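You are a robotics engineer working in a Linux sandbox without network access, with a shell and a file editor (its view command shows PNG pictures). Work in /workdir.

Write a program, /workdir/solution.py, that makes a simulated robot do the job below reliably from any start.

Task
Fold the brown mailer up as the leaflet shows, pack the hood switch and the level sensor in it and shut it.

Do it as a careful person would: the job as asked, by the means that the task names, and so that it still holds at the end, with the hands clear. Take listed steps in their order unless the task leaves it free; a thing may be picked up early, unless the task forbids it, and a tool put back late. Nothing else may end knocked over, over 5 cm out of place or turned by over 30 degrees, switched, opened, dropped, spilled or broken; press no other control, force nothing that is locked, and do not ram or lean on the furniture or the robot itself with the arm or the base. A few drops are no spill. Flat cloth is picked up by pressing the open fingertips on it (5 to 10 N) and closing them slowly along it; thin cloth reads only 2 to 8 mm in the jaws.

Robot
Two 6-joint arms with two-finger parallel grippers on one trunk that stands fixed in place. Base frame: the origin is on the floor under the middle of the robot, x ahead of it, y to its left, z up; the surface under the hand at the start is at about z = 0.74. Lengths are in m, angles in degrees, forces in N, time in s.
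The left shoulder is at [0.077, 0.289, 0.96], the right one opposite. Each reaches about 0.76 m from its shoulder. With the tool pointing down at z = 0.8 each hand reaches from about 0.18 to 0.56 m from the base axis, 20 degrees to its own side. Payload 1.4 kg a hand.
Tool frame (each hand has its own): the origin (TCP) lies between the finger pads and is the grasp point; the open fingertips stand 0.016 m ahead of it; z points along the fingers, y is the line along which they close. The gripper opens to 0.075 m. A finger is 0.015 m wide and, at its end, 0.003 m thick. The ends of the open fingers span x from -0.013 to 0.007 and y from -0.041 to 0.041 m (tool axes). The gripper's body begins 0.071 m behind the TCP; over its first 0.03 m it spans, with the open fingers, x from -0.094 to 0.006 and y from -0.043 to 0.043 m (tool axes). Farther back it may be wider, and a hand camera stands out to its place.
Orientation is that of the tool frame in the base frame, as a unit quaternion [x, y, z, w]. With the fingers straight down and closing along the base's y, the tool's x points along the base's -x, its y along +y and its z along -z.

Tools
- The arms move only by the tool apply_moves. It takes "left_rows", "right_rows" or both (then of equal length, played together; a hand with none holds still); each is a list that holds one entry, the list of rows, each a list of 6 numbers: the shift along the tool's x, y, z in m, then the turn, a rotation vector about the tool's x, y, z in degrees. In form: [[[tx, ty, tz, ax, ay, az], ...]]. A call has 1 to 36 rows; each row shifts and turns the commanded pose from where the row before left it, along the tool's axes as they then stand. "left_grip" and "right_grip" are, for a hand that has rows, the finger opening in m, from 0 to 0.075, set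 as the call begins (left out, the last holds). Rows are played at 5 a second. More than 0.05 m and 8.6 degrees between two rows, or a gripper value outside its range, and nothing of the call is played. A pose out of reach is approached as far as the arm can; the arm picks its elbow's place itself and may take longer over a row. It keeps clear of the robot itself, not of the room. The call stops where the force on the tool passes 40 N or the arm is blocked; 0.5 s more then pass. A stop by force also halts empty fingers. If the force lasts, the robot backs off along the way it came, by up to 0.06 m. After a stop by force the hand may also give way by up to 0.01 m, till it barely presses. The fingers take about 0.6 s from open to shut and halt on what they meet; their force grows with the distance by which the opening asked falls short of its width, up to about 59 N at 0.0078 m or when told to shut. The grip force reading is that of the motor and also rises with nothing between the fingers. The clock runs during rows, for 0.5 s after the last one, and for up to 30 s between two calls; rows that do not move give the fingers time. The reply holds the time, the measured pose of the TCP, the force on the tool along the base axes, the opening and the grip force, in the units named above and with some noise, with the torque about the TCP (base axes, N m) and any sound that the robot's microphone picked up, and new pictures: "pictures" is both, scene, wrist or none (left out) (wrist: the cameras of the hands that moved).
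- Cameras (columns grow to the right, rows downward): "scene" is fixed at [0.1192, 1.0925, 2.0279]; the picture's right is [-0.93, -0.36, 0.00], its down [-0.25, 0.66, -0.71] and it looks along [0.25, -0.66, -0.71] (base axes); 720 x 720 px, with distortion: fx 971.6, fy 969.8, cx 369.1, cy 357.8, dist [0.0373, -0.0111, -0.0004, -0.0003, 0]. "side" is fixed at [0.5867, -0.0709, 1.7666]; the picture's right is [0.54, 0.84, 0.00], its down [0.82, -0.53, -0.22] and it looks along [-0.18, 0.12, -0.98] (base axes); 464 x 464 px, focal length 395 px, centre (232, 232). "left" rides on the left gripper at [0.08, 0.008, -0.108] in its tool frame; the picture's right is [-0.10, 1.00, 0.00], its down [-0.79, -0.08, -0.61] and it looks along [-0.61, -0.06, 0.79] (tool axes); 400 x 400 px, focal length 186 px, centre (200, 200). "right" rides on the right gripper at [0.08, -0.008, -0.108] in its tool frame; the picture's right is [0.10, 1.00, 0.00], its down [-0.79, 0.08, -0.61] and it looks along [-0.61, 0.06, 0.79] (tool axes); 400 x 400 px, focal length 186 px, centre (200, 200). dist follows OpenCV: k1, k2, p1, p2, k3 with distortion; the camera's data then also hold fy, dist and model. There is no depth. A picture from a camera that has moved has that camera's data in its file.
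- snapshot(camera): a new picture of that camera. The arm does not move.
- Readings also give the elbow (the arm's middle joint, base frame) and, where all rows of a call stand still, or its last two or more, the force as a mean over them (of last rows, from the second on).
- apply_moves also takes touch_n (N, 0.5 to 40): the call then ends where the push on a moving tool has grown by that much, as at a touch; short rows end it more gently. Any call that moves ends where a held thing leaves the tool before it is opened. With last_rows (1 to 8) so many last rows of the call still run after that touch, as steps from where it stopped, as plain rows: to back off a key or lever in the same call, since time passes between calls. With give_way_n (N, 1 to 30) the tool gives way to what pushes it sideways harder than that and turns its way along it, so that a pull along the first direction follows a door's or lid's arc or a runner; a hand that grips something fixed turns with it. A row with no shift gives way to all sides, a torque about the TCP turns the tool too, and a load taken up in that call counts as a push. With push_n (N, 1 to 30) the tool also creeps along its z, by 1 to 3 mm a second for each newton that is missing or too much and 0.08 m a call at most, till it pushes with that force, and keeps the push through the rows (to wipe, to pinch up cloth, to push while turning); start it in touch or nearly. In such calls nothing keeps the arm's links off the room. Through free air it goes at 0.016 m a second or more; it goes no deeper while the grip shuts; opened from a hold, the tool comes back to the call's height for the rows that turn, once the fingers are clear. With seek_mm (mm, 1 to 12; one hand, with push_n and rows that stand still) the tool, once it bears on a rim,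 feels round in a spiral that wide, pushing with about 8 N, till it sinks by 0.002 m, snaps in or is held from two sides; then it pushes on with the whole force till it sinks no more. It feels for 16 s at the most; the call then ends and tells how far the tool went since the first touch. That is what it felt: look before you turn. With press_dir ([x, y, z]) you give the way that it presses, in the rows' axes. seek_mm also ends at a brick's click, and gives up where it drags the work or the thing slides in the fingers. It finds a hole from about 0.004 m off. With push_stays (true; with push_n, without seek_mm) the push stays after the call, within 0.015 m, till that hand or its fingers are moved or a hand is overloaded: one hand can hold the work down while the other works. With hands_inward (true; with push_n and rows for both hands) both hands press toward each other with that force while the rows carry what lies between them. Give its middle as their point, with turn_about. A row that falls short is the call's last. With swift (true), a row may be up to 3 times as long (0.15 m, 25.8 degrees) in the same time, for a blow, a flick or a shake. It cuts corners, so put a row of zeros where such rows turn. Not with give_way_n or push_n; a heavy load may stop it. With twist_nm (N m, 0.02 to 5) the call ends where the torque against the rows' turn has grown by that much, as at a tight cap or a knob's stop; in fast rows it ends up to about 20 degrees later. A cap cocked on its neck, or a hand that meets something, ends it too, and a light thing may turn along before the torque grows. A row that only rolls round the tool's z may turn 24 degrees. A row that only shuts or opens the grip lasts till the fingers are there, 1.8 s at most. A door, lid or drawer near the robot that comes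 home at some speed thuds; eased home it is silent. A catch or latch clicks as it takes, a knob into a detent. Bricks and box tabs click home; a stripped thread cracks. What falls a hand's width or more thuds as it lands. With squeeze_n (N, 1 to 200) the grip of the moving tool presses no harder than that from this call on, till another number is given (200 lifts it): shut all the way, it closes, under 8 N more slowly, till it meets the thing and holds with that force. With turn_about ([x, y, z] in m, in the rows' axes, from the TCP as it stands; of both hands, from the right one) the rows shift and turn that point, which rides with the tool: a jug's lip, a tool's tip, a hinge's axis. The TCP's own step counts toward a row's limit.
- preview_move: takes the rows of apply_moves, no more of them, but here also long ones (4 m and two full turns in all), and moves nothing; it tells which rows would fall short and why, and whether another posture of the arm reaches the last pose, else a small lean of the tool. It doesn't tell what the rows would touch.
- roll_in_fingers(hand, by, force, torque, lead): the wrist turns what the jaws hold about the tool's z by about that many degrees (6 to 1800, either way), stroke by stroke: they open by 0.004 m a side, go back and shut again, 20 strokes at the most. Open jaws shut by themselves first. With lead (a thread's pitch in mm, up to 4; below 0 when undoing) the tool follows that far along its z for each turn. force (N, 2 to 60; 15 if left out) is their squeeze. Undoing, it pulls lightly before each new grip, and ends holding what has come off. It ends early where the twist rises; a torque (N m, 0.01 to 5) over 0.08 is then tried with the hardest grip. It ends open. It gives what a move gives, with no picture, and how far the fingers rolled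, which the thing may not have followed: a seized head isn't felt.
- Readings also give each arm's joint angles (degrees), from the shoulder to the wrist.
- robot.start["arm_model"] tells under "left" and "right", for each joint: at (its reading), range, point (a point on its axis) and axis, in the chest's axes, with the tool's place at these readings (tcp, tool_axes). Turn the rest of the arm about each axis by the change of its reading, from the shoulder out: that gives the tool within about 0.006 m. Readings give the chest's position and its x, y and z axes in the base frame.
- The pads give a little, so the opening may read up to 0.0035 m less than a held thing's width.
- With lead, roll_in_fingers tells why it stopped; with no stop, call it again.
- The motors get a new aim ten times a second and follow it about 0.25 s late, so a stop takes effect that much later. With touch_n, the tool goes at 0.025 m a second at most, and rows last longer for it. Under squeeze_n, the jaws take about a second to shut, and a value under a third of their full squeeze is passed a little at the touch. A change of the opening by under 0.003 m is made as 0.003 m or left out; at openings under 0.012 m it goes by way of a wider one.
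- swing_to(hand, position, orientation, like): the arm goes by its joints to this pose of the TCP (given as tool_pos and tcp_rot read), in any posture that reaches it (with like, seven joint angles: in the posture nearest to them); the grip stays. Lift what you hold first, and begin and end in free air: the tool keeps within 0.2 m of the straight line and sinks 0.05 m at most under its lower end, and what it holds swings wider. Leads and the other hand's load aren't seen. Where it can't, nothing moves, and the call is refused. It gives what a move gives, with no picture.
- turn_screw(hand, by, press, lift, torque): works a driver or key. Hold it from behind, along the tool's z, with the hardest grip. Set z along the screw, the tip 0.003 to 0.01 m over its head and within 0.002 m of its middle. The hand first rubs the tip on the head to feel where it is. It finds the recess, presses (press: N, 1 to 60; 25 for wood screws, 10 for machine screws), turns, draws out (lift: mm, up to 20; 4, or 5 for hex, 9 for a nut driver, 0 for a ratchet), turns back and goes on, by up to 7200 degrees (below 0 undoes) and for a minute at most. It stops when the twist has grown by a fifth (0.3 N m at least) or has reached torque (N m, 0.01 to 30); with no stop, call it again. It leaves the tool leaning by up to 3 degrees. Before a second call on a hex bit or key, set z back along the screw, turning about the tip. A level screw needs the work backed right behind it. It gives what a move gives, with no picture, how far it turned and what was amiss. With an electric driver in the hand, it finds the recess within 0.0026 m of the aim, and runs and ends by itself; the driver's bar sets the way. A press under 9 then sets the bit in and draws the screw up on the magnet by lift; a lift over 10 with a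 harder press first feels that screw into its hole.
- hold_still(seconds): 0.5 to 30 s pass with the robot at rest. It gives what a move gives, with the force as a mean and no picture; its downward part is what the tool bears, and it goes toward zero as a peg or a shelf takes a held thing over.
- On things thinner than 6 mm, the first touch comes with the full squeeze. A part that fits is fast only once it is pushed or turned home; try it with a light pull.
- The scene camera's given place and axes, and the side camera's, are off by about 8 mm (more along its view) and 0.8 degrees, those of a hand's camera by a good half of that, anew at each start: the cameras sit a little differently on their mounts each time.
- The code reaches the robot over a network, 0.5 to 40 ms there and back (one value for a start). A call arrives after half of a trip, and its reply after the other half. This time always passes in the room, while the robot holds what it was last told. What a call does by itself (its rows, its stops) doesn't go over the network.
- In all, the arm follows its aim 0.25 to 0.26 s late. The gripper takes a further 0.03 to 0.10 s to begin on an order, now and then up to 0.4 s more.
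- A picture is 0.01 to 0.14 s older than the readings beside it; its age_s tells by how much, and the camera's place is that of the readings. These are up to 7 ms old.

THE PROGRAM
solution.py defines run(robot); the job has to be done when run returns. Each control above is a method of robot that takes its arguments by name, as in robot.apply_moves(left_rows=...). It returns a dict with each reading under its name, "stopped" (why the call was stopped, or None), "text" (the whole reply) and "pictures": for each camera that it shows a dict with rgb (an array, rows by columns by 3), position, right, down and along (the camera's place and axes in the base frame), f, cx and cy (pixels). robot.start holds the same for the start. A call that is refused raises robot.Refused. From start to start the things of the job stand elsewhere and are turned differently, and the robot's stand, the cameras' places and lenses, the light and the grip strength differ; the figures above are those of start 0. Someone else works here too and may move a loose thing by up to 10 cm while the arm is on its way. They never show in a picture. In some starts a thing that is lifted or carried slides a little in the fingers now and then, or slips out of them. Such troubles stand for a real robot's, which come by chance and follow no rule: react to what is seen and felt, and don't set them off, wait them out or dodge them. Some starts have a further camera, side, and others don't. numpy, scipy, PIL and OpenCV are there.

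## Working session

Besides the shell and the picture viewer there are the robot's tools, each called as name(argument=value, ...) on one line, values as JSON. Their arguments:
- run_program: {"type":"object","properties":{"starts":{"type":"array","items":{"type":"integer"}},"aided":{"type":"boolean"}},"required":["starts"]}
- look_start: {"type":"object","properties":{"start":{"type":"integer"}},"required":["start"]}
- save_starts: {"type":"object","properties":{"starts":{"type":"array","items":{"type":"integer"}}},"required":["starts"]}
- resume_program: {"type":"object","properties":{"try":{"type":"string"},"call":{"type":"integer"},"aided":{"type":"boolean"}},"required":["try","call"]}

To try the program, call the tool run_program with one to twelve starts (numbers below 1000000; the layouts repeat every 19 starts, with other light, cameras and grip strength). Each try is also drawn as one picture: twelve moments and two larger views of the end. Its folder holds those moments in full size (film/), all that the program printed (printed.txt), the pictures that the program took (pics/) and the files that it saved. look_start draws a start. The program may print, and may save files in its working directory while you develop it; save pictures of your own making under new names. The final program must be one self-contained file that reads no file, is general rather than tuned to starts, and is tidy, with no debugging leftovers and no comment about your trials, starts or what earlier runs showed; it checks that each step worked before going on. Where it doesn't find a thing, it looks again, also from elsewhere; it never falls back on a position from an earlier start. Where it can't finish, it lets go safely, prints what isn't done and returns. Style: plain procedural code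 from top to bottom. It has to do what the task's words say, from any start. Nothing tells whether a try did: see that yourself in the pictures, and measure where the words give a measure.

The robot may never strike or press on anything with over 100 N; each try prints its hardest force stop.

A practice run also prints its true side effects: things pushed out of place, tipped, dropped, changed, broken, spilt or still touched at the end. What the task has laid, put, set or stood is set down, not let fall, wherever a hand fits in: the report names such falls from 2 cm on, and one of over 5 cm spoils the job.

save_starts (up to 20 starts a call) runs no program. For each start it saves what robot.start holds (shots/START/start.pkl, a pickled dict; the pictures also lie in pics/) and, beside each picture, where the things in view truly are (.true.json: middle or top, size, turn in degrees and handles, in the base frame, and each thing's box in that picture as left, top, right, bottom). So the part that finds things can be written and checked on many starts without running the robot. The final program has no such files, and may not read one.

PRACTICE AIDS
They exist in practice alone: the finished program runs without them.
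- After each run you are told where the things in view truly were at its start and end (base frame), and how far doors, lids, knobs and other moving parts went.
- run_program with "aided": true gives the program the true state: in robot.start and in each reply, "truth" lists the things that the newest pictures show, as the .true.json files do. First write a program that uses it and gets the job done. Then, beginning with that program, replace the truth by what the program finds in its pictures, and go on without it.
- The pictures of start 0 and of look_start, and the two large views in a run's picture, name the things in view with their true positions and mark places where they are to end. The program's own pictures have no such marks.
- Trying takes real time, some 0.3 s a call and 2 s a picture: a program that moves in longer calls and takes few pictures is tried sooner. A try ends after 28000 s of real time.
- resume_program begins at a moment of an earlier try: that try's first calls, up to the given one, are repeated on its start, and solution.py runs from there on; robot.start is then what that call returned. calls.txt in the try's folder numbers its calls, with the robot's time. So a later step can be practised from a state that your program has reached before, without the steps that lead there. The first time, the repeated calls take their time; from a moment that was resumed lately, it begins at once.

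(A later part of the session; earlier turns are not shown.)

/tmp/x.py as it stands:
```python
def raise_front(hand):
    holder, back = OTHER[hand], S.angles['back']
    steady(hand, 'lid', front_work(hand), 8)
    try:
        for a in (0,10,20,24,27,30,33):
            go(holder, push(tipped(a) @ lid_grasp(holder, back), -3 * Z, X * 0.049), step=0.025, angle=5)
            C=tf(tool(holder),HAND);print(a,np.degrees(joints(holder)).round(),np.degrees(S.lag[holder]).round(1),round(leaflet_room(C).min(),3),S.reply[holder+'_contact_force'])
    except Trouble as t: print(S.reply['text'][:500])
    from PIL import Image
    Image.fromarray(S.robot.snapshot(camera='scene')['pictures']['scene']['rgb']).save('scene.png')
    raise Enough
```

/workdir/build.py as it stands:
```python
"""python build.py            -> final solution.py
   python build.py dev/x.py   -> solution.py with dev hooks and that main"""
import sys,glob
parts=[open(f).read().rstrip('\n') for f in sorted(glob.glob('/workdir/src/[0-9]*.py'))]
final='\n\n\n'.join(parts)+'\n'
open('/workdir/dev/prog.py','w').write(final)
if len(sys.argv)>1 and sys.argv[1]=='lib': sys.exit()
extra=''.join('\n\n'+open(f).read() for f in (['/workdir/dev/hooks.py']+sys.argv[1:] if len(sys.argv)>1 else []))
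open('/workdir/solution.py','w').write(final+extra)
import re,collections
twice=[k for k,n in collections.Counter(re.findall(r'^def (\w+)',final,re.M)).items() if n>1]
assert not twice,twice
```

```bash
cd /workdir && python build.py && awk 'length>120' solution.py | wc -l; grep -c "pickle\|truth" solution.py; cp solution.py final_v3.py; rm -rf src_v3; cp -r src src_v3; diff final_v2.py final_v3.py
```

```text
0
0
1941c1941
<     for deep, width, force in ((0.02, 0.034, 1.5), (0.023, 0.025, 1.1), (0.025, 0.016, 0.7), (0.025, 0.011, 0)):
---
>     for deep, width, force in ((0.02, 0.034, 1.5), (0.023, 0.025, 1.1), (0.025, 0.016, 0.7), (0.026, 0.009, 0)):
2042c2042
<     """A tab clicks as it enters its slot; the fingertips, flat across the side wall's top, press it right home."""
---
>     """A tab clicks as it enters its slot; the fingertips press each wall's top, and then the lid, right home."""
2044d2043
<         G = poke(hand, [-0.008, SIDE[hand] * 0.0815, 0.058], 90, 10, 8)
2046,2047c2045,2048
<         press(hand, G, 0, 14, None, 0.03)
<         go(hand, G, pose(Z * 0.06) @ G, rest=0)
---
>         for u, v in ((-0.008, 0.0815), (-0.034, 0.03)):
>             G = poke(hand, [u, SIDE[hand] * v, 0.058], 90, 10, 8)
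>             press(hand, G, 0, 14, None, 0.03)
>             go(hand, G, pose(Z * 0.06) @ G, rest=0)
2059a2061,2063
> ATTEMPTS = 7
> 
> 
2089c2093
<     for tries_left in (4, 3, 2, 1, 0):
---
>     for attempt in range(ATTEMPTS):
2091c2095
<             if tries_left < 4 and step is not survey:
---
>             if attempt and step is not survey:
2096c2100
<             if not tries_left:
---
>             if attempt == ATTEMPTS - 1:
```

run_program(starts=[200,201,202,203,204,205,206,207,208,209,210,211])

```text
start 200: the program ran to its end; ended at 918 s after 577 calls; force stops 0; side effects: none; picture: runs/130_start200/film.png
truly, at the start (base frame, m): brown mailer middle [0.408, -0.105, 0.741], turned -113.0 degrees; hood switch middle [0.495, 0.24, 0.748], turned -106.0 degrees; brown mailer inside top [0.412, -0.107, 0.743], turned -113.0 degrees; level sensor middle [0.458, -0.351, 0.748], turned -88.0 degrees; brown mailer left front ear middle [0.38, 0.022, 0.741], turned to -0.0 degrees (shut 90.0, open 0.0); brown mailer left wall top middle [0.465, 0.03, 0.741], turned to -0.0 degrees (shut 90.0, open 0.0); brown mailer left outer wall middle [0.453, 0.002, 0.741], turned to -0.0 degrees (shut 90.0, open 0.0); brown mailer left inner wall middle [0.477, 0.058, 0.741], turned to -0.0 degrees (shut 90.0, open 0.0); brown mailer front wall middle [0.338, -0.076, 0.741], turned to 0.0 degrees (shut 90.0, open 0.0); brown mailer left back ear middle [0.519, -0.036, 0.741], turned to 0.0 degrees (shut 90.0, open 0.0); brown mailer right front ear middle [0.298, -0.174, 0.741], turned to -0.0 degrees (shut 90.0, open 0.0); brown mailer back wall middle [0.479, -0.135, 0.741], turned to -0.0 degrees (shut 90.0, open 0.0); brown mailer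 right outer wall middle [0.364, -0.212, 0.741], turned to -0.0 degrees (shut 90.0, open 0.0); brown mailer left lid wing middle [0.586, -0.074, 0.741], turned to 0.0 degrees (shut 90.0, open 0.0); brown mailer right inner wall middle [0.34, -0.268, 0.741], turned to -0.0 degrees (shut 90.0, open 0.0); brown mailer right wall top middle [0.352, -0.241, 0.741], turned to -0.0 degrees (shut 90.0, open 0.0)
truly, at the end (base frame, m): brown mailer middle [0.395, 0.054, 0.741], turned -102.0 degrees; level sensor middle [0.382, 0.031, 0.751], turned -41.0 degrees; brown mailer right wall top middle [0.377, -0.029, 0.797], turned to 87.6 degrees (shut 90.0, open 0.0); brown mailer left wall top middle [0.413, 0.137, 0.796], turned to 94.8 degrees (shut 90.0, open 0.0); brown mailer right outer wall middle [0.376, -0.033, 0.769], turned to 89.5 degrees (shut 90.0, open 0.0); brown mailer left outer wall middle [0.414, 0.14, 0.769], turned to 89.5 degrees (shut 90.0, open 0.0); brown mailer right front ear middle [0.349, -0.023, 0.768], turned to 89.4 degrees (shut 90.0, open 0.0); brown mailer left front ear middle [0.386, 0.143, 0.768], turned to 89.4 degrees (shut 90.0, open 0.0); brown mailer left lid wing middle [0.412, 0.128, 0.774], turned to 92.2 degrees (shut 90.0, open 0.0); brown mailer right lid wing middle [0.38, -0.021, 0.774], turned to 92.7 degrees (shut 90.0, open 0.0); brown mailer right inner wall middle [0.377, -0.026, 0.77], turned to 91.7 degrees (shut 90.0, open 0.0); brown mailer left inner wall middle [0.412, 0.133, 0.769], turned to 84.5 degrees (shut 90.0, open 0.0); brown mailer left back ear middle [0.44, 0.131, 0.767], turned to 89.4 degrees (shut 90.0, open 0.0); brown mailer right back ear middle [0.403, -0.035, 0.767], turned to 89.5 degrees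 (shut 90.0, open 0.0); brown mailer lid middle [0.395, 0.054, 0.794], turned to 91.5 degrees (shut 90.0, open 0.0); brown mailer front wall middle [0.347, 0.065, 0.769], turned to 89.2 degrees (shut 90.0, open 0.0)
truly, parts that move: brown mailer left front ear turns from 90 (shut) to 0 (open) degrees: -0 at the start, -29 to 151.2 on the way, 89.4 at the end; brown mailer left wall top turns from 90 (shut) to 0 (open) degrees: -0 at the start, -0 to 98.4 on the way, 94.8 at the end; brown mailer left outer wall turns from 90 (shut) to 0 (open) degrees: -0 at the start, -0 to 90.5 on the way, 89.5 at the end; brown mailer left inner wall turns from 90 (shut) to 0 (open) degrees: -0 at the start, -0 to 112.3 on the way, 84.5 at the end; brown mailer front wall turns from 90 (shut) to 0 (open) degrees: 0 at the start, 0 to 92.9 on the way, 89.2 at the end; brown mailer left back ear turns from 90 (shut) to 0 (open) degrees: 0 at the start, -12.6 to 172 on the way, 89.4 at the end; brown mailer right front ear turns from 90 (shut) to 0 (open) degrees: -0 at the start, -27.7 to 156.6 on the way, 89.4 at the end; brown mailer back wall turns from 90 (shut) to 0 (open) degrees: -0 at the start, -0 to 141.6 on the way, 91.3 at the end
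trying again, since the hood switch is not in the mailer
The mailer is folded, packed and shut.

start 201: the program ran to its end; ended at 824 s after 498 calls; force stops 0; side effects: none; picture: runs/130_start201/film.png
truly, at the start (base frame, m): brown mailer middle [0.434, -0.189, 0.741], turned -66.0 degrees; hood switch middle [0.536, 0.177, 0.748], turned -87.0 degrees; brown mailer inside top [0.438, -0.187, 0.743], turned -66.0 degrees; level sensor middle [0.433, -0.431, 0.748], turned -124.0 degrees; brown mailer right front ear middle [0.409, -0.316, 0.741], turned to -0.0 degrees (shut 90.0, open 0.0); brown mailer right inner wall middle [0.506, -0.35, 0.741], turned to -0.0 degrees (shut 90.0, open 0.0); brown mailer right wall top middle [0.494, -0.323, 0.741], turned to -0.0 degrees (shut 90.0, open 0.0); brown mailer right outer wall middle [0.482, -0.295, 0.741], turned to -0.0 degrees (shut 90.0, open 0.0); brown mailer front wall middle [0.365, -0.22, 0.741], turned to 0.0 degrees (shut 90.0, open 0.0)
truly, at the end (base frame, m): brown mailer middle [0.396, 0.029, 0.741], turned -105.0 degrees; hood switch middle [0.41, 0.063, 0.751], turned -15.0 degrees; brown mailer inside top [0.4, 0.028, 0.743], turned -105.0 degrees; level sensor middle [0.38, 0.003, 0.751], turned -45.0 degrees; brown mailer left wall top middle [0.418, 0.111, 0.796], turned to 93.5 degrees (shut 90.0, open 0.0); brown mailer right wall top middle [0.374, -0.053, 0.796], turned to 92.4 degrees (shut 90.0, open 0.0); brown mailer left outer wall middle [0.419, 0.115, 0.769], turned to 89.5 degrees (shut 90.0, open 0.0); brown mailer right outer wall middle [0.373, -0.056, 0.769], turned to 89.5 degrees (shut 90.0, open 0.0); brown mailer left front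 ear middle [0.39, 0.119, 0.768], turned to 89.4 degrees (shut 90.0, open 0.0); brown mailer right front ear middle [0.346, -0.046, 0.768], turned to 89.4 degrees (shut 90.0, open 0.0); brown mailer left lid wing middle [0.416, 0.102, 0.774], turned to 92.8 degrees (shut 90.0, open 0.0); brown mailer right lid wing middle [0.377, -0.045, 0.774], turned to 91.0 degrees (shut 90.0, open 0.0); brown mailer left inner wall middle [0.417, 0.108, 0.769], turned to 85.7 degrees (shut 90.0, open 0.0); brown mailer right inner wall middle [0.375, -0.05, 0.77], turned to 86.9 degrees (shut 90.0, open 0.0); brown mailer left back ear middle [0.444, 0.104, 0.767], turned to 89.8 degrees (shut 90.0, open 0.0); brown mailer right back ear middle [0.4, -0.06, 0.767], turned to 89.4 degrees (shut 90.0, open 0.0)
truly, parts that move: brown mailer right front ear turns from 90 (shut) to 0 (open) degrees: -0 at the start, -27.5 to 166.3 on the way, 89.4 at the end; brown mailer right inner wall turns from 90 (shut) to 0 (open) degrees: -0 at the start, -0 to 111.9 on the way, 86.9 at the end; brown mailer right wall top turns from 90 (shut) to 0 (open) degrees: -0 at the start, -0 to 98.2 on the way, 92.4 at the end; brown mailer right outer wall turns from 90 (shut) to 0 (open) degrees: -0 at the start, -0 to 90.6 on the way, 89.5 at the end; brown mailer front wall turns from 90 (shut) to 0 (open) degrees: 0 at the start, 0 to 92.9 on the way, 89.2 at the end; brown mailer left front ear turns from 90 (shut) to 0 (open) degrees: -0 at the start, -29.7 to 148 on the way, 89.4 at the end; brown mailer left outer wall turns from 90 (shut) to 0 (open) degrees: -0 at the start, -0 to 90.5 on the way, 89.5 at the end; brown mailer left wall top turns from 90 (shut) to 0 (open) degrees: -0 at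 the start, -0 to 98.5 on the way, 93.5 at the end
The mailer is folded, packed and shut.

start 202: the program ran to its end; ended at 964 s after 616 calls; force stops 0; side effects: none; picture: runs/130_start202/film.png
truly, at the start (base frame, m): brown mailer middle [0.28, 0.053, 0.741], turned -72.0 degrees; hood switch middle [0.344, 0.392, 0.748], turned -66.0 degrees; brown mailer inside top [0.284, 0.054, 0.743], turned -72.0 degrees; level sensor middle [0.397, -0.223, 0.748], turned -98.0 degrees; brown mailer left back ear middle [0.319, 0.177, 0.741], turned to 0.0 degrees (shut 90.0, open 0.0); brown mailer left inner wall middle [0.225, 0.221, 0.741], turned to -0.0 degrees (shut 90.0, open 0.0); brown mailer left wall top middle [0.235, 0.193, 0.741], turned to -0.0 degrees (shut 90.0, open 0.0); brown mailer left lid wing middle [0.394, 0.192, 0.741], turned to 0.0 degrees (shut 90.0, open 0.0); brown mailer left outer wall middle [0.244, 0.163, 0.741], turned to -0.0 degrees (shut 90.0, open 0.0); brown mailer right front ear middle [0.242, -0.071, 0.741], turned to -0.0 degrees (shut 90.0, open 0.0); brown mailer right outer wall middle [0.317, -0.057, 0.741], turned to -0.0 degrees (shut 90.0, open 0.0); brown mailer right wall top middle [0.326, -0.087, 0.741], turned to -0.0 degrees (shut 90.0, open 0.0); brown mailer right inner wall middle [0.335, -0.115, 0.741], turned to -0.0 degrees (shut 90.0, open 0.0); brown mailer front wall middle [0.208, 0.029, 0.741], turned to 0.0 degrees (shut 90.0, open 0.0); brown mailer right back ear middle [0.385, -0.025, 0.741], turned to 0.0 degrees (shut 90.0, open 0.0); brown mailer back wall middle [0.353, 0.077, 0.741], turned to -0.0 degrees (shut 90.0, open 0.0)
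truly, at the end (base frame, m): brown mailer middle [0.396, -0.037, 0.742], turned -77.0 degrees; hood switch middle [0.384, -0.008, 0.751], turned -163.0 degrees; brown mailer right wall top middle [0.415, -0.121, 0.796], turned to 94.9 degrees (shut 90.0, open 0.0); brown mailer left wall top middle [0.377, 0.046, 0.796], turned to 91.0 degrees (shut 90.0, open 0.0); brown mailer right outer wall middle [0.416, -0.124, 0.769], turned to 89.5 degrees (shut 90.0, open 0.0); brown mailer left outer wall middle [0.377, 0.049, 0.769], turned to 89.5 degrees (shut 90.0, open 0.0); brown mailer right front ear middle [0.388, -0.127, 0.768], turned to 89.4 degrees (shut 90.0, open 0.0); brown mailer left front ear middle [0.35, 0.039, 0.768], turned to 89.4 degrees (shut 90.0, open 0.0); brown mailer right lid wing middle [0.414, -0.11, 0.775], turned to 97.4 degrees (shut 90.0, open 0.0); brown mailer left lid wing middle [0.38, 0.037, 0.774], turned to 92.0 degrees (shut 90.0, open 0.0); brown mailer right inner wall middle [0.415, -0.117, 0.769], turned to 84.4 degrees (shut 90.0, open 0.0); brown mailer left inner wall middle [0.378, 0.042, 0.77], turned to 88.3 degrees (shut 90.0, open 0.0); brown mailer left back ear middle [0.404, 0.052, 0.767], turned to 89.4 degrees (shut 90.0, open 0.0); brown mailer lid middle [0.397, -0.037, 0.794], turned to 91.5 degrees (shut 90.0, open 0.0); brown mailer front wall middle [0.348, -0.049, 0.769], turned to 89.2 degrees (shut 90.0, open 0.0); brown mailer tuck flap middle [0.351, -0.048, 0.768], turned to 88.0 degrees (shut 90.0, open 0.0)
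truly, parts that move: brown mailer left back ear turns from 90 (shut) to 0 (open) degrees: 0 at the start, -30.6 to 170.7 on the way, 89.4 at the end; brown mailer left inner wall turns from 90 (shut) to 0 (open) degrees: -0 at the start, -0 to 110.3 on the way, 88.3 at the end; brown mailer left wall top turns from 90 (shut) to 0 (open) degrees: -0 at the start, -0 to 98.4 on the way, 91 at the end; brown mailer left lid wing turns from 90 (shut) to 0 (open) degrees: 0 at the start, -1.5 to 166.8 on the way, 92 at the end; brown mailer left outer wall turns from 90 (shut) to 0 (open) degrees: -0 at the start, -0 to 90.4 on the way, 89.5 at the end; brown mailer right front ear turns from 90 (shut) to 0 (open) degrees: -0 at the start, -28.9 to 148.6 on the way, 89.4 at the end; brown mailer right outer wall turns from 90 (shut) to 0 (open) degrees: -0 at the start, -0 to 90.5 on the way, 89.5 at the end; brown mailer right wall top turns from 90 (shut) to 0 (open) degrees: -0 at the start, -0 to 99 on the way, 94.9 at the end
trying again, since the hinge "right wing" stands at only 75 degrees
trying again, since the hinge "right wing" stands at only 75 degrees
The mailer is folded, packed and shut.

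start 203: the program ran to its end; ended at 851 s after 533 calls; force stops 0; side effects: none; picture: runs/130_start203/film.png
truly, at the start (base frame, m): brown mailer middle [0.34, -0.037, 0.741], turned -93.0 degrees; hood switch middle [0.396, 0.359, 0.748], turned -58.0 degrees; brown mailer inside top [0.344, -0.037, 0.743], turned -93.0 degrees; level sensor middle [0.442, -0.24, 0.748], turned -94.0 degrees; brown mailer right outer wall middle [0.334, -0.153, 0.741], turned to -0.0 degrees (shut 90.0, open 0.0); brown mailer right front ear middle [0.259, -0.139, 0.741], turned to -0.0 degrees (shut 90.0, open 0.0); brown mailer right wall top middle [0.332, -0.184, 0.741], turned to -0.0 degrees (shut 90.0, open 0.0); brown mailer front wall middle [0.264, -0.033, 0.741], turned to 0.0 degrees (shut 90.0, open 0.0); brown mailer right back ear middle [0.409, -0.147, 0.741], turned to 0.0 degrees (shut 90.0, open 0.0); brown mailer right inner wall middle [0.331, -0.214, 0.741], turned to -0.0 degrees (shut 90.0, open 0.0); brown mailer back wall middle [0.417, -0.041, 0.741], turned to -0.0 degrees (shut 90.0, open 0.0); brown mailer right lid wing middle [0.486, -0.142, 0.741], turned to 0.0 degrees (shut 90.0, open 0.0); brown mailer left inner wall middle [0.349, 0.139, 0.741], turned to -0.0 degrees (shut 90.0, open 0.0); brown mailer left front ear middle [0.271, 0.073, 0.741], turned to -0.0 degrees (shut 90.0, open 0.0); brown mailer left wall top middle [0.348, 0.11, 0.741], turned to -0.0 degrees (shut 90.0, open 0.0); brown mailer left outer wall middle [0.346, 0.079, 0.741], turned to -0.0 degrees (shut 90.0, open 0.0)
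truly, at the end (base frame, m): brown mailer middle [0.4, 0.041, 0.741], turned -103.0 degrees; hood switch middle [0.415, 0.078, 0.751], turned -13.0 degrees; brown mailer inside top [0.404, 0.04, 0.743], turned -103.0 degrees; level sensor middle [0.39, 0.016, 0.751], turned -43.0 degrees; brown mailer left wall top middle [0.42, 0.124, 0.796], turned to 93.9 degrees (shut 90.0, open 0.0); brown mailer right wall top middle [0.381, -0.042, 0.796], turned to 93.5 degrees (shut 90.0, open 0.0); brown mailer left outer wall middle [0.421, 0.128, 0.769], turned to 89.5 degrees (shut 90.0, open 0.0); brown mailer left front ear middle [0.392, 0.131, 0.768], turned to 89.4 degrees (shut 90.0, open 0.0); brown mailer right outer wall middle [0.38, -0.045, 0.769], turned to 89.5 degrees (shut 90.0, open 0.0); brown mailer left lid wing middle [0.419, 0.115, 0.774], turned to 92.5 degrees (shut 90.0, open 0.0); brown mailer right front ear middle [0.354, -0.035, 0.768], turned to 89.4 degrees (shut 90.0, open 0.0); brown mailer left inner wall middle [0.419, 0.121, 0.769], turned to 85.3 degrees (shut 90.0, open 0.0); brown mailer right lid wing middle [0.384, -0.033, 0.774], turned to 92.5 degrees (shut 90.0, open 0.0); brown mailer right inner wall middle [0.382, -0.038, 0.769], turned to 85.7 degrees (shut 90.0, open 0.0); brown mailer left back ear middle [0.446, 0.118, 0.767], turned to 89.6 degrees (shut 90.0, open 0.0); brown mailer right back ear middle [0.408, -0.048, 0.767], turned to 89.4 degrees (shut 90.0, open 0.0)
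truly, parts that move: brown mailer right outer wall turns from 90 (shut) to 0 (open) degrees: -0 at the start, -0 to 90.5 on the way, 89.5 at the end; brown mailer right front ear turns from 90 (shut) to 0 (open) degrees: -0 at the start, -27.1 to 162.4 on the way, 89.4 at the end; brown mailer right wall top turns from 90 (shut) to 0 (open) degrees: -0 at the start, -0 to 98.8 on the way, 93.5 at the end; brown mailer front wall turns from 90 (shut) to 0 (open) degrees: 0 at the start, 0 to 92.9 on the way, 89.2 at the end; brown mailer right back ear turns from 90 (shut) to 0 (open) degrees: 0 at the start, -28.2 to 172 on the way, 89.4 at the end; brown mailer right inner wall turns from 90 (shut) to 0 (open) degrees: -0 at the start, -0 to 110.7 on the way, 85.7 at the end; brown mailer back wall turns from 90 (shut) to 0 (open) degrees: -0 at the start, -0 to 147 on the way, 91.3 at the end; brown mailer right lid wing turns from 90 (shut) to 0 (open) degrees: 0 at the start, -1.7 to 168 on the way, 92.5 at the end
The mailer is folded, packed and shut.

start 204: the program ran to its end; ended at 851 s after 518 calls; force stops 0; side effects: none; picture: runs/130_start204/film.png
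truly, at the start (base frame, m): brown mailer middle [0.397, 0.078, 0.741], turned -122.0 degrees; hood switch middle [0.502, 0.39, 0.748], turned -83.0 degrees; brown mailer inside top [0.4, 0.076, 0.743], turned -122.0 degrees; level sensor middle [0.457, -0.229, 0.748], turned -83.0 degrees; brown mailer right inner wall middle [0.304, -0.072, 0.741], turned to -0.0 degrees (shut 90.0, open 0.0); brown mailer right wall top middle [0.32, -0.047, 0.741], turned to -0.0 degrees (shut 90.0, open 0.0); brown mailer right outer wall middle [0.336, -0.02, 0.741], turned to -0.0 degrees (shut 90.0, open 0.0); brown mailer right front ear middle [0.277, 0.028, 0.741], turned to -0.0 degrees (shut 90.0, open 0.0); brown mailer right back ear middle [0.405, -0.051, 0.741], turned to 0.0 degrees (shut 90.0, open 0.0); brown mailer front wall middle [0.332, 0.118, 0.741], turned to 0.0 degrees (shut 90.0, open 0.0); brown mailer right lid wing middle [0.475, -0.084, 0.741], turned to 0.0 degrees (shut 90.0, open 0.0); brown mailer back wall middle [0.462, 0.038, 0.741], turned to -0.0 degrees (shut 90.0, open 0.0); brown mailer lid middle [0.526, -0.001, 0.741], turned to -0.0 degrees (shut 90.0, open 0.0); brown mailer left front ear middle [0.389, 0.208, 0.741], turned to -0.0 degrees (shut 90.0, open 0.0); brown mailer left outer wall middle [0.458, 0.177, 0.741], turned to -0.0 degrees (shut 90.0, open 0.0); brown mailer left back ear middle [0.517, 0.129, 0.741], turned to 0.0 degrees (shut 90.0, open 0.0)
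truly, at the end (base frame, m): brown mailer middle [0.397, -0.026, 0.741], turned -76.0 degrees; hood switch middle [0.391, 0.01, 0.751], turned 14.0 degrees; brown mailer inside top [0.401, -0.025, 0.743], turned -76.0 degrees; level sensor middle [0.398, -0.057, 0.751], turned -17.0 degrees; brown mailer left wall top middle [0.376, 0.057, 0.797], turned to 88.3 degrees (shut 90.0, open 0.0); brown mailer right wall top middle [0.418, -0.109, 0.796], turned to 94.8 degrees (shut 90.0, open 0.0); brown mailer left outer wall middle [0.375, 0.06, 0.769], turned to 89.5 degrees (shut 90.0, open 0.0); brown mailer right outer wall middle [0.419, -0.112, 0.769], turned to 89.5 degrees (shut 90.0, open 0.0); brown mailer left front ear middle [0.349, 0.05, 0.768], turned to 89.5 degrees (shut 90.0, open 0.0); brown mailer right front ear middle [0.391, -0.116, 0.768], turned to 89.4 degrees (shut 90.0, open 0.0); brown mailer right lid wing middle [0.417, -0.1, 0.774], turned to 92.0 degrees (shut 90.0, open 0.0); brown mailer left lid wing middle [0.379, 0.048, 0.774], turned to 92.9 degrees (shut 90.0, open 0.0); brown mailer left inner wall middle [0.377, 0.053, 0.77], turned to 90.9 degrees (shut 90.0, open 0.0); brown mailer right inner wall middle [0.417, -0.105, 0.769], turned to 84.4 degrees (shut 90.0, open 0.0); brown mailer right back ear middle [0.444, -0.102, 0.767], turned to 89.4 degrees (shut 90.0, open 0.0); brown mailer left back ear middle [0.403, 0.063, 0.767], turned to 89.7 degrees (shut 90.0, open 0.0)
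truly, parts that move: brown mailer right inner wall turns from 90 (shut) to 0 (open) degrees: -0 at the start, -0 to 112.4 on the way, 84.4 at the end; brown mailer right wall top turns from 90 (shut) to 0 (open) degrees: -0 at the start, -0 to 99 on the way, 94.8 at the end; brown mailer right outer wall turns from 90 (shut) to 0 (open) degrees: -0 at the start, -0 to 90.5 on the way, 89.5 at the end; brown mailer right front ear turns from 90 (shut) to 0 (open) degrees: -0 at the start, -28.8 to 150.6 on the way, 89.4 at the end; brown mailer right back ear turns from 90 (shut) to 0 (open) degrees: 0 at the start, -26.7 to 172 on the way, 89.4 at the end; brown mailer front wall turns from 90 (shut) to 0 (open) degrees: 0 at the start, 0 to 92.9 on the way, 89.2 at the end; brown mailer right lid wing turns from 90 (shut) to 0 (open) degrees: 0 at the start, -33.2 to 171.6 on the way, 92 at the end; brown mailer back wall turns from 90 (shut) to 0 (open) degrees: -0 at the start, -0 to 147.2 on the way, 91.3 at the end
The mailer is folded, packed and shut.

start 205: the program ran to its end; ended at 841 s after 530 calls; force stops 0; side effects: none; picture: runs/130_start205/film.png
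truly, at the start (base frame, m): brown mailer middle [0.297, -0.065, 0.741], turned -112.0 degrees; hood switch middle [0.437, 0.271, 0.748], turned -98.0 degrees; brown mailer inside top [0.301, -0.067, 0.743], turned -112.0 degrees; level sensor middle [0.29, -0.327, 0.748], turned -116.0 degrees; brown mailer left front ear middle [0.268, 0.061, 0.741], turned to -0.0 degrees (shut 90.0, open 0.0); brown mailer right outer wall middle [0.253, -0.173, 0.741], turned to -0.0 degrees (shut 90.0, open 0.0); brown mailer right back ear middle [0.326, -0.192, 0.741], turned to 0.0 degrees (shut 90.0, open 0.0); brown mailer right wall top middle [0.241, -0.201, 0.741], turned to -0.0 degrees (shut 90.0, open 0.0); brown mailer left outer wall middle [0.341, 0.042, 0.741], turned to -0.0 degrees (shut 90.0, open 0.0); brown mailer left wall top middle [0.353, 0.07, 0.741], turned to -0.0 degrees (shut 90.0, open 0.0); brown mailer right inner wall middle [0.23, -0.229, 0.741], turned to -0.0 degrees (shut 90.0, open 0.0); brown mailer back wall middle [0.368, -0.095, 0.741], turned to -0.0 degrees (shut 90.0, open 0.0); brown mailer left inner wall middle [0.365, 0.098, 0.741], turned to -0.0 degrees (shut 90.0, open 0.0); brown mailer right front ear middle [0.187, -0.135, 0.741], turned to -0.0 degrees (shut 90.0, open 0.0); brown mailer front wall middle [0.227, -0.036, 0.741], turned to 0.0 degrees (shut 90.0, open 0.0); brown mailer right lid wing middle [0.4, -0.213, 0.741], turned to 0.0 degrees (shut 90.0, open 0.0)
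truly, at the end (base frame, m): brown mailer middle [0.393, 0.029, 0.741], turned -104.0 degrees; hood switch middle [0.397, 0.064, 0.751], turned 169.0 degrees; brown mailer inside top [0.397, 0.028, 0.743], turned -104.0 degrees; level sensor middle [0.389, 0.005, 0.751], turned -165.0 degrees; brown mailer left wall top middle [0.413, 0.112, 0.796], turned to 93.8 degrees (shut 90.0, open 0.0); brown mailer right wall top middle [0.373, -0.054, 0.797], turned to 89.8 degrees (shut 90.0, open 0.0); brown mailer left outer wall middle [0.414, 0.115, 0.769], turned to 89.5 degrees (shut 90.0, open 0.0); brown mailer right outer wall middle [0.373, -0.057, 0.769], turned to 89.5 degrees (shut 90.0, open 0.0); brown mailer left front ear middle [0.386, 0.118, 0.768], turned to 89.4 degrees (shut 90.0, open 0.0); brown mailer right front ear middle [0.346, -0.047, 0.768], turned to 89.4 degrees (shut 90.0, open 0.0); brown mailer left lid wing middle [0.412, 0.103, 0.774], turned to 92.5 degrees (shut 90.0, open 0.0); brown mailer left inner wall middle [0.413, 0.108, 0.769], turned to 85.4 degrees (shut 90.0, open 0.0); brown mailer right lid wing middle [0.377, -0.045, 0.774], turned to 92.7 degrees (shut 90.0, open 0.0); brown mailer right inner wall middle [0.374, -0.05, 0.77], turned to 89.5 degrees (shut 90.0, open 0.0); brown mailer left back ear middle [0.44, 0.105, 0.767], turned to 89.4 degrees (shut 90.0, open 0.0); brown mailer right back ear middle [0.4, -0.06, 0.767], turned to 89.4 degrees (shut 90.0, open 0.0)
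truly, parts that move: brown mailer left front ear turns from 90 (shut) to 0 (open) degrees: -0 at the start, -28 to 150.5 on the way, 89.4 at the end; brown mailer right outer wall turns from 90 (shut) to 0 (open) degrees: -0 at the start, -0 to 90.6 on the way, 89.5 at the end; brown mailer right back ear turns from 90 (shut) to 0 (open) degrees: 0 at the start, -30.5 to 172 on the way, 89.4 at the end; brown mailer right wall top turns from 90 (shut) to 0 (open) degrees: -0 at the start, -0 to 98.4 on the way, 89.8 at the end; brown mailer left outer wall turns from 90 (shut) to 0 (open) degrees: -0 at the start, -0 to 90.5 on the way, 89.5 at the end; brown mailer left wall top turns from 90 (shut) to 0 (open) degrees: -0 at the start, -0 to 98.8 on the way, 93.8 at the end; brown mailer right inner wall turns from 90 (shut) to 0 (open) degrees: -0 at the start, -0 to 106.8 on the way, 89.5 at the end; brown mailer back wall turns from 90 (shut) to 0 (open) degrees: -0 at the start, -0 to 147.4 on the way, 91.3 at the end
The mailer is folded, packed and shut.

start 206: the program ran to its end; ended at 828 s after 518 calls; force stops 0; side effects: none; picture: runs/130_start206/film.png
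truly, at the start (base frame, m): brown mailer middle [0.26, 0.023, 0.741], turned -101.0 degrees; hood switch middle [0.403, 0.282, 0.748], turned -93.0 degrees; brown mailer inside top [0.264, 0.023, 0.743], turned -101.0 degrees; level sensor middle [0.275, -0.333, 0.748], turned -116.0 degrees; brown mailer right back ear middle [0.314, -0.095, 0.741], turned to 0.0 degrees (shut 90.0, open 0.0); brown mailer right wall top middle [0.233, -0.121, 0.741], turned to -0.0 degrees (shut 90.0, open 0.0); brown mailer right outer wall middle [0.238, -0.09, 0.741], turned to -0.0 degrees (shut 90.0, open 0.0); brown mailer right inner wall middle [0.227, -0.15, 0.741], turned to -0.0 degrees (shut 90.0, open 0.0); brown mailer right lid wing middle [0.391, -0.1, 0.741], turned to 0.0 degrees (shut 90.0, open 0.0); brown mailer left back ear middle [0.353, 0.114, 0.741], turned to 0.0 degrees (shut 90.0, open 0.0); brown mailer left outer wall middle [0.282, 0.137, 0.741], turned to -0.0 degrees (shut 90.0, open 0.0); brown mailer back wall middle [0.335, 0.009, 0.741], turned to -0.0 degrees (shut 90.0, open 0.0); brown mailer left wall top middle [0.287, 0.168, 0.741], turned to -0.0 degrees (shut 90.0, open 0.0); brown mailer right front ear middle [0.167, -0.067, 0.741], turned to -0.0 degrees (shut 90.0, open 0.0); brown mailer left inner wall middle [0.293, 0.197, 0.741], turned to -0.0 degrees (shut 90.0, open 0.0); brown mailer lid middle [0.409, -0.005, 0.741], turned to -0.0 degrees (shut 90.0, open 0.0)
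truly, at the end (base frame, m): brown mailer middle [0.407, 0.023, 0.741], turned -88.0 degrees; brown mailer inside top [0.411, 0.023, 0.743], turned -88.0 degrees; brown mailer right wall top middle [0.409, -0.062, 0.796], turned to 94.1 degrees (shut 90.0, open 0.0); brown mailer left wall top middle [0.404, 0.108, 0.797], turned to 88.4 degrees (shut 90.0, open 0.0); brown mailer right outer wall middle [0.409, -0.066, 0.769], turned to 89.5 degrees (shut 90.0, open 0.0); brown mailer left outer wall middle [0.404, 0.111, 0.769], turned to 89.5 degrees (shut 90.0, open 0.0); brown mailer left front ear middle [0.376, 0.107, 0.768], turned to 89.4 degrees (shut 90.0, open 0.0); brown mailer right front ear middle [0.381, -0.063, 0.768], turned to 89.4 degrees (shut 90.0, open 0.0); brown mailer right lid wing middle [0.41, -0.054, 0.774], turned to 91.0 degrees (shut 90.0, open 0.0); brown mailer left lid wing middle [0.405, 0.099, 0.774], turned to 92.2 degrees (shut 90.0, open 0.0); brown mailer left inner wall middle [0.404, 0.104, 0.77], turned to 90.8 degrees (shut 90.0, open 0.0); brown mailer right inner wall middle [0.409, -0.059, 0.769], turned to 85.1 degrees (shut 90.0, open 0.0); brown mailer right back ear middle [0.436, -0.061, 0.767], turned to 89.7 degrees (shut 90.0, open 0.0); brown mailer left back ear middle [0.431, 0.109, 0.767], turned to 89.4 degrees (shut 90.0, open 0.0); brown mailer lid middle [0.407, 0.023, 0.794], turned to 91.5 degrees (shut 90.0, open 0.0); brown mailer front wall middle [0.357, 0.021, 0.769], turned to 89.2 degrees (shut 90.0, open 0.0)
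truly, parts that move: brown mailer right back ear turns from 90 (shut) to 0 (open) degrees: 0 at the start, -25.9 to 172 on the way, 89.7 at the end; brown mailer right wall top turns from 90 (shut) to 0 (open) degrees: -0 at the start, -0 to 99.2 on the way, 94.1 at the end; brown mailer right outer wall turns from 90 (shut) to 0 (open) degrees: -0 at the start, -0 to 90.5 on the way, 89.5 at the end; brown mailer right inner wall turns from 90 (shut) to 0 (open) degrees: -0 at the start, -0.1 to 103.7 on the way, 85.1 at the end; brown mailer right lid wing turns from 90 (shut) to 0 (open) degrees: 0 at the start, -30.7 to 172 on the way, 91 at the end; brown mailer left back ear turns from 90 (shut) to 0 (open) degrees: 0 at the start, -27.1 to 172 on the way, 89.4 at the end; brown mailer left outer wall turns from 90 (shut) to 0 (open) degrees: -0 at the start, -0 to 90.5 on the way, 89.5 at the end; brown mailer back wall turns from 90 (shut) to 0 (open) degrees: -0 at the start, -0 to 146.6 on the way, 91.3 at the end
The mailer is folded, packed and shut.

start 207: the program ran to its end; ended at 876 s after 538 calls; force stops 0; side effects: none; picture: runs/130_start207/film.png
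truly, at the start (base frame, m): brown mailer middle [0.246, 0.058, 0.741], turned -80.0 degrees; hood switch middle [0.269, 0.34, 0.748], turned -92.0 degrees; brown mailer inside top [0.25, 0.059, 0.743], turned -80.0 degrees; level sensor middle [0.395, -0.222, 0.748], turned -101.0 degrees; brown mailer right outer wall middle [0.266, -0.056, 0.741], turned to -0.0 degrees (shut 90.0, open 0.0); brown mailer right wall top middle [0.271, -0.086, 0.741], turned to -0.0 degrees (shut 90.0, open 0.0); brown mailer right inner wall middle [0.277, -0.116, 0.741], turned to -0.0 degrees (shut 90.0, open 0.0); brown mailer right back ear middle [0.338, -0.033, 0.741], turned to 0.0 degrees (shut 90.0, open 0.0); brown mailer right front ear middle [0.19, -0.059, 0.741], turned to -0.0 degrees (shut 90.0, open 0.0); brown mailer left back ear middle [0.302, 0.176, 0.741], turned to 0.0 degrees (shut 90.0, open 0.0); brown mailer left inner wall middle [0.216, 0.233, 0.741], turned to -0.0 degrees (shut 90.0, open 0.0); brown mailer left wall top middle [0.221, 0.203, 0.741], turned to -0.0 degrees (shut 90.0, open 0.0); brown mailer left lid wing middle [0.379, 0.18, 0.741], turned to 0.0 degrees (shut 90.0, open 0.0); brown mailer left outer wall middle [0.226, 0.173, 0.741], turned to -0.0 degrees (shut 90.0, open 0.0); brown mailer back wall middle [0.322, 0.072, 0.741], turned to -0.0 degrees (shut 90.0, open 0.0); brown mailer front wall middle [0.171, 0.045, 0.741], turned to 0.0 degrees (shut 90.0, open 0.0)
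truly, at the end (base frame, m): brown mailer middle [0.394, -0.043, 0.741], turned -102.0 degrees; hood switch middle [0.389, -0.01, 0.751], turned 170.0 degrees; level sensor middle [0.396, -0.064, 0.751], turned -35.0 degrees; brown mailer right wall top middle [0.377, -0.126, 0.796], turned to 92.9 degrees (shut 90.0, open 0.0); brown mailer left wall top middle [0.411, 0.041, 0.796], turned to 92.4 degrees (shut 90.0, open 0.0); brown mailer right outer wall middle [0.376, -0.129, 0.769], turned to 89.5 degrees (shut 90.0, open 0.0); brown mailer right front ear middle [0.349, -0.12, 0.768], turned to 89.4 degrees (shut 90.0, open 0.0); brown mailer right lid wing middle [0.38, -0.118, 0.774], turned to 91.0 degrees (shut 90.0, open 0.0); brown mailer right inner wall middle [0.378, -0.123, 0.769], turned to 86.4 degrees (shut 90.0, open 0.0); brown mailer left outer wall middle [0.412, 0.044, 0.769], turned to 89.5 degrees (shut 90.0, open 0.0); brown mailer left front ear middle [0.384, 0.046, 0.768], turned to 89.4 degrees (shut 90.0, open 0.0); brown mailer left lid wing middle [0.41, 0.031, 0.774], turned to 93.2 degrees (shut 90.0, open 0.0); brown mailer left inner wall middle [0.41, 0.037, 0.77], turned to 86.8 degrees (shut 90.0, open 0.0); brown mailer left back ear middle [0.438, 0.035, 0.767], turned to 89.4 degrees (shut 90.0, open 0.0); brown mailer lid middle [0.394, -0.043, 0.794], turned to 91.5 degrees (shut 90.0, open 0.0); mailer leaflet middle [0.616, 0.158, 0.873], turned -70.0 degrees
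truly, parts that move: brown mailer right outer wall turns from 90 (shut) to 0 (open) degrees: -0 at the start, -0 to 90.5 on the way, 89.5 at the end; brown mailer right wall top turns from 90 (shut) to 0 (open) degrees: -0 at the start, -0.2 to 98 on the way, 92.9 at the end; brown mailer right inner wall turns from 90 (shut) to 0 (open) degrees: -0 at the start, -0.2 to 107.2 on the way, 86.4 at the end; brown mailer right back ear turns from 90 (shut) to 0 (open) degrees: 0 at the start, -16.8 to 172 on the way, 89.8 at the end; brown mailer right front ear turns from 90 (shut) to 0 (open) degrees: -0 at the start, -26.7 to 152 on the way, 89.4 at the end; brown mailer left back ear turns from 90 (shut) to 0 (open) degrees: 0 at the start, -14.4 to 172 on the way, 89.4 at the end; brown mailer left inner wall turns from 90 (shut) to 0 (open) degrees: -0 at the start, -0 to 111.2 on the way, 86.8 at the end; brown mailer left wall top turns from 90 (shut) to 0 (open) degrees: -0 at the start, -0 to 99.1 on the way, 92.4 at the end
trying again, since the hinge "left back ear" stands at only -1 degrees
The mailer is folded, packed and shut.

start 208: the program ran to its end; ended at 871 s after 549 calls; force stops 0; side effects: none; picture: runs/130_start208/film.png
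truly, at the start (base frame, m): brown mailer middle [0.273, -0.097, 0.741], turned -49.0 degrees; hood switch middle [0.312, 0.273, 0.748], turned -56.0 degrees; brown mailer inside top [0.276, -0.095, 0.743], turned -49.0 degrees; level sensor middle [0.406, -0.36, 0.748], turned -89.0 degrees; brown mailer left back ear middle [0.261, 0.032, 0.741], turned to 0.0 degrees (shut 90.0, open 0.0); brown mailer left lid wing middle [0.325, 0.075, 0.741], turned to 0.0 degrees (shut 90.0, open 0.0); brown mailer left outer wall middle [0.197, -0.009, 0.741], turned to -0.0 degrees (shut 90.0, open 0.0); brown mailer left wall top middle [0.177, 0.014, 0.741], turned to -0.0 degrees (shut 90.0, open 0.0); brown mailer back wall middle [0.331, -0.047, 0.741], turned to -0.0 degrees (shut 90.0, open 0.0); brown mailer left inner wall middle [0.158, 0.037, 0.741], turned to -0.0 degrees (shut 90.0, open 0.0); brown mailer lid middle [0.388, 0.002, 0.741], turned to -0.0 degrees (shut 90.0, open 0.0); brown mailer right front ear middle [0.286, -0.227, 0.741], turned to -0.0 degrees (shut 90.0, open 0.0); brown mailer right wall top middle [0.369, -0.208, 0.741], turned to -0.0 degrees (shut 90.0, open 0.0); brown mailer right outer wall middle [0.349, -0.185, 0.741], turned to -0.0 degrees (shut 90.0, open 0.0); brown mailer right inner wall middle [0.389, -0.231, 0.741], turned to -0.0 degrees (shut 90.0, open 0.0); brown mailer left front ear middle [0.147, -0.066, 0.741], turned to -0.0 degrees (shut 90.0, open 0.0)
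truly, at the end (base frame, m): brown mailer middle [0.398, 0.03, 0.741], turned -105.0 degrees; hood switch middle [0.41, 0.065, 0.751], turned -15.0 degrees; brown mailer left wall top middle [0.419, 0.113, 0.796], turned to 94.7 degrees (shut 90.0, open 0.0); brown mailer right wall top middle [0.376, -0.052, 0.797], turned to 89.9 degrees (shut 90.0, open 0.0); brown mailer left outer wall middle [0.42, 0.116, 0.769], turned to 89.5 degrees (shut 90.0, open 0.0); brown mailer right outer wall middle [0.375, -0.055, 0.769], turned to 89.5 degrees (shut 90.0, open 0.0); brown mailer left lid wing middle [0.418, 0.104, 0.774], turned to 92.1 degrees (shut 90.0, open 0.0); brown mailer left inner wall middle [0.418, 0.109, 0.769], turned to 84.6 degrees (shut 90.0, open 0.0); brown mailer right front ear middle [0.349, -0.045, 0.768], turned to 89.4 degrees (shut 90.0, open 0.0); brown mailer right lid wing middle [0.38, -0.044, 0.774], turned to 91.9 degrees (shut 90.0, open 0.0); brown mailer right inner wall middle [0.377, -0.048, 0.77], turned to 89.4 degrees (shut 90.0, open 0.0); brown mailer left back ear middle [0.446, 0.106, 0.767], turned to 89.4 degrees (shut 90.0, open 0.0); brown mailer right back ear middle [0.403, -0.059, 0.767], turned to 89.4 degrees (shut 90.0, open 0.0); brown mailer lid middle [0.398, 0.03, 0.794], turned to 91.5 degrees (shut 90.0, open 0.0); brown mailer front wall middle [0.35, 0.043, 0.769], turned to 89.1 degrees (shut 90.0, open 0.0); brown mailer tuck flap middle [0.353, 0.042, 0.768], turned to 88.0 degrees (shut 90.0, open 0.0)
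truly, parts that move: brown mailer left back ear turns from 90 (shut) to 0 (open) degrees: 0 at the start, -28.6 to 172 on the way, 89.4 at the end; brown mailer left lid wing turns from 90 (shut) to 0 (open) degrees: 0 at the start, -29.5 to 168.4 on the way, 92.1 at the end; brown mailer left outer wall turns from 90 (shut) to 0 (open) degrees: -0 at the start, -0 to 90.5 on the way, 89.5 at the end; brown mailer left wall top turns from 90 (shut) to 0 (open) degrees: -0 at the start, -0 to 99.2 on the way, 94.7 at the end; brown mailer back wall turns from 90 (shut) to 0 (open) degrees: -0 at the start, -0 to 147.3 on the way, 91.3 at the end; brown mailer left inner wall turns from 90 (shut) to 0 (open) degrees: -0 at the start, -0 to 112.6 on the way, 84.6 at the end; brown mailer lid turns from 90 (shut) to 0 (open) degrees: -0 at the start, -4.1 to 91.5 on the way, 91.5 at the end; brown mailer right front ear turns from 90 (shut) to 0 (open) degrees: -0 at the start, -27.4 to 172 on the way, 89.4 at the end
The mailer is folded, packed and shut.

start 209: the program ran to its end; ended at 904 s after 550 calls; force stops 0; side effects: none; picture: runs/130_start209/film.png
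truly, at the start (base frame, m): brown mailer middle [0.441, -0.029, 0.741], turned -88.0 degrees; hood switch middle [0.491, 0.303, 0.748], turned -63.0 degrees; brown mailer inside top [0.445, -0.029, 0.743], turned -88.0 degrees; level sensor middle [0.547, -0.329, 0.748], turned -83.0 degrees; brown mailer left front ear middle [0.363, 0.074, 0.741], turned to -0.0 degrees (shut 90.0, open 0.0); brown mailer left wall top middle [0.437, 0.117, 0.741], turned to -0.0 degrees (shut 90.0, open 0.0); brown mailer left outer wall middle [0.438, 0.087, 0.741], turned to -0.0 degrees (shut 90.0, open 0.0); brown mailer left inner wall middle [0.436, 0.147, 0.741], turned to -0.0 degrees (shut 90.0, open 0.0); brown mailer front wall middle [0.365, -0.032, 0.741], turned to 0.0 degrees (shut 90.0, open 0.0); brown mailer left back ear middle [0.513, 0.079, 0.741], turned to 0.0 degrees (shut 90.0, open 0.0); brown mailer back wall middle [0.518, -0.027, 0.741], turned to -0.0 degrees (shut 90.0, open 0.0); brown mailer right front ear middle [0.37, -0.138, 0.741], turned to -0.0 degrees (shut 90.0, open 0.0); brown mailer left lid wing middle [0.59, 0.072, 0.741], turned to 0.0 degrees (shut 90.0, open 0.0); brown mailer right outer wall middle [0.445, -0.145, 0.741], turned to -0.0 degrees (shut 90.0, open 0.0); brown mailer lid middle [0.593, -0.024, 0.741], turned to -0.0 degrees (shut 90.0, open 0.0); brown mailer right wall top middle [0.446, -0.176, 0.741], turned to -0.0 degrees (shut 90.0, open 0.0)
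truly, at the end (base frame, m): brown mailer middle [0.399, 0.045, 0.742], turned -102.0 degrees; hood switch middle [0.407, 0.081, 0.751], turned -11.0 degrees; brown mailer inside top [0.403, 0.044, 0.743], turned -102.0 degrees; level sensor middle [0.386, 0.018, 0.752], turned -40.0 degrees; brown mailer left wall top middle [0.416, 0.128, 0.796], turned to 94.9 degrees (shut 90.0, open 0.0); brown mailer right wall top middle [0.382, -0.038, 0.796], turned to 94.1 degrees (shut 90.0, open 0.0); brown mailer left outer wall middle [0.417, 0.132, 0.769], turned to 89.5 degrees (shut 90.0, open 0.0); brown mailer right outer wall middle [0.381, -0.042, 0.769], turned to 89.5 degrees (shut 90.0, open 0.0); brown mailer left front ear middle [0.389, 0.134, 0.768], turned to 89.4 degrees (shut 90.0, open 0.0); brown mailer left lid wing middle [0.416, 0.119, 0.774], turned to 94.0 degrees (shut 90.0, open 0.0); brown mailer right front ear middle [0.355, -0.033, 0.768], turned to 89.4 degrees (shut 90.0, open 0.0); brown mailer left inner wall middle [0.416, 0.125, 0.769], turned to 84.3 degrees (shut 90.0, open 0.0); brown mailer right lid wing middle [0.385, -0.03, 0.774], turned to 92.2 degrees (shut 90.0, open 0.0); brown mailer right inner wall middle [0.383, -0.035, 0.769], turned to 85.2 degrees (shut 90.0, open 0.0); brown mailer left back ear middle [0.443, 0.123, 0.767], turned to 89.4 degrees (shut 90.0, open 0.0); brown mailer right back ear middle [0.409, -0.044, 0.767], turned to 89.7 degrees (shut 90.0, open 0.0)
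truly, parts that move: brown mailer left front ear turns from 90 (shut) to 0 (open) degrees: -0 at the start, -29.5 to 145.4 on the way, 89.4 at the end; brown mailer left wall top turns from 90 (shut) to 0 (open) degrees: -0 at the start, -0 to 98.9 on the way, 94.9 at the end; brown mailer left outer wall turns from 90 (shut) to 0 (open) degrees: -0 at the start, -0 to 90.5 on the way, 89.5 at the end; brown mailer left inner wall turns from 90 (shut) to 0 (open) degrees: -0 at the start, -0 to 103.6 on the way, 84.3 at the end; brown mailer front wall turns from 90 (shut) to 0 (open) degrees: 0 at the start, 0 to 92.9 on the way, 89.2 at the end; brown mailer left back ear turns from 90 (shut) to 0 (open) degrees: 0 at the start, -25 to 172 on the way, 89.4 at the end; brown mailer back wall turns from 90 (shut) to 0 (open) degrees: -0 at the start, -0 to 145.4 on the way, 91.3 at the end; brown mailer right front ear turns from 90 (shut) to 0 (open) degrees: -0 at the start, -28.5 to 159.9 on the way, 89.4 at the end
trying again, since the hinge "back" stands at only 44 degrees
The mailer is folded, packed and shut.

start 210: the program ran to its end; ended at 816 s after 498 calls; force stops 0; side effects: none; picture: runs/130_start210/film.png
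truly, at the start (base frame, m): brown mailer middle [0.371, -0.105, 0.741], turned -101.0 degrees; hood switch middle [0.504, 0.081, 0.748], turned -116.0 degrees; brown mailer inside top [0.375, -0.106, 0.743], turned -101.0 degrees; level sensor middle [0.373, -0.487, 0.748], turned -95.0 degrees; brown mailer right inner wall middle [0.337, -0.278, 0.741], turned to -0.0 degrees (shut 90.0, open 0.0); brown mailer right wall top middle [0.343, -0.249, 0.741], turned to -0.0 degrees (shut 90.0, open 0.0); brown mailer right outer wall middle [0.349, -0.219, 0.741], turned to -0.0 degrees (shut 90.0, open 0.0); brown mailer right front ear middle [0.277, -0.194, 0.741], turned to -0.0 degrees (shut 90.0, open 0.0); brown mailer right back ear middle [0.424, -0.224, 0.741], turned to 0.0 degrees (shut 90.0, open 0.0); brown mailer right lid wing middle [0.501, -0.229, 0.741], turned to 0.0 degrees (shut 90.0, open 0.0); brown mailer front wall middle [0.297, -0.09, 0.741], turned to 0.0 degrees (shut 90.0, open 0.0); brown mailer back wall middle [0.447, -0.12, 0.741], turned to -0.0 degrees (shut 90.0, open 0.0); brown mailer lid middle [0.52, -0.134, 0.741], turned to -0.0 degrees (shut 90.0, open 0.0); brown mailer left inner wall middle [0.406, 0.069, 0.741], turned to -0.0 degrees (shut 90.0, open 0.0); brown mailer left wall top middle [0.4, 0.039, 0.741], turned to -0.0 degrees (shut 90.0, open 0.0); brown mailer tuck flap middle [0.59, -0.148, 0.741], turned to -0.0 degrees (shut 90.0, open 0.0)
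truly, at the end (base frame, m): brown mailer middle [0.397, 0.044, 0.741], turned -103.0 degrees; hood switch middle [0.395, 0.075, 0.751], turned 171.0 degrees; brown mailer inside top [0.401, 0.043, 0.743], turned -103.0 degrees; level sensor middle [0.381, 0.016, 0.751], turned -43.0 degrees; brown mailer left wall top middle [0.415, 0.127, 0.796], turned to 94.5 degrees (shut 90.0, open 0.0); brown mailer right wall top middle [0.378, -0.039, 0.796], turned to 91.1 degrees (shut 90.0, open 0.0); brown mailer right outer wall middle [0.377, -0.043, 0.769], turned to 89.5 degrees (shut 90.0, open 0.0); brown mailer left outer wall middle [0.416, 0.13, 0.769], turned to 89.5 degrees (shut 90.0, open 0.0); brown mailer right front ear middle [0.351, -0.033, 0.768], turned to 89.4 degrees (shut 90.0, open 0.0); brown mailer left front ear middle [0.388, 0.133, 0.768], turned to 89.4 degrees (shut 90.0, open 0.0); brown mailer left lid wing middle [0.414, 0.118, 0.774], turned to 91.8 degrees (shut 90.0, open 0.0); brown mailer right lid wing middle [0.381, -0.031, 0.774], turned to 90.5 degrees (shut 90.0, open 0.0); brown mailer right inner wall middle [0.379, -0.036, 0.77], turned to 88.1 degrees (shut 90.0, open 0.0); brown mailer left inner wall middle [0.414, 0.123, 0.769], turned to 84.7 degrees (shut 90.0, open 0.0); brown mailer left back ear middle [0.442, 0.121, 0.767], turned to 89.8 degrees (shut 90.0, open 0.0); brown mailer right back ear middle [0.405, -0.045, 0.767], turned to 89.4 degrees (shut 90.0, open 0.0)
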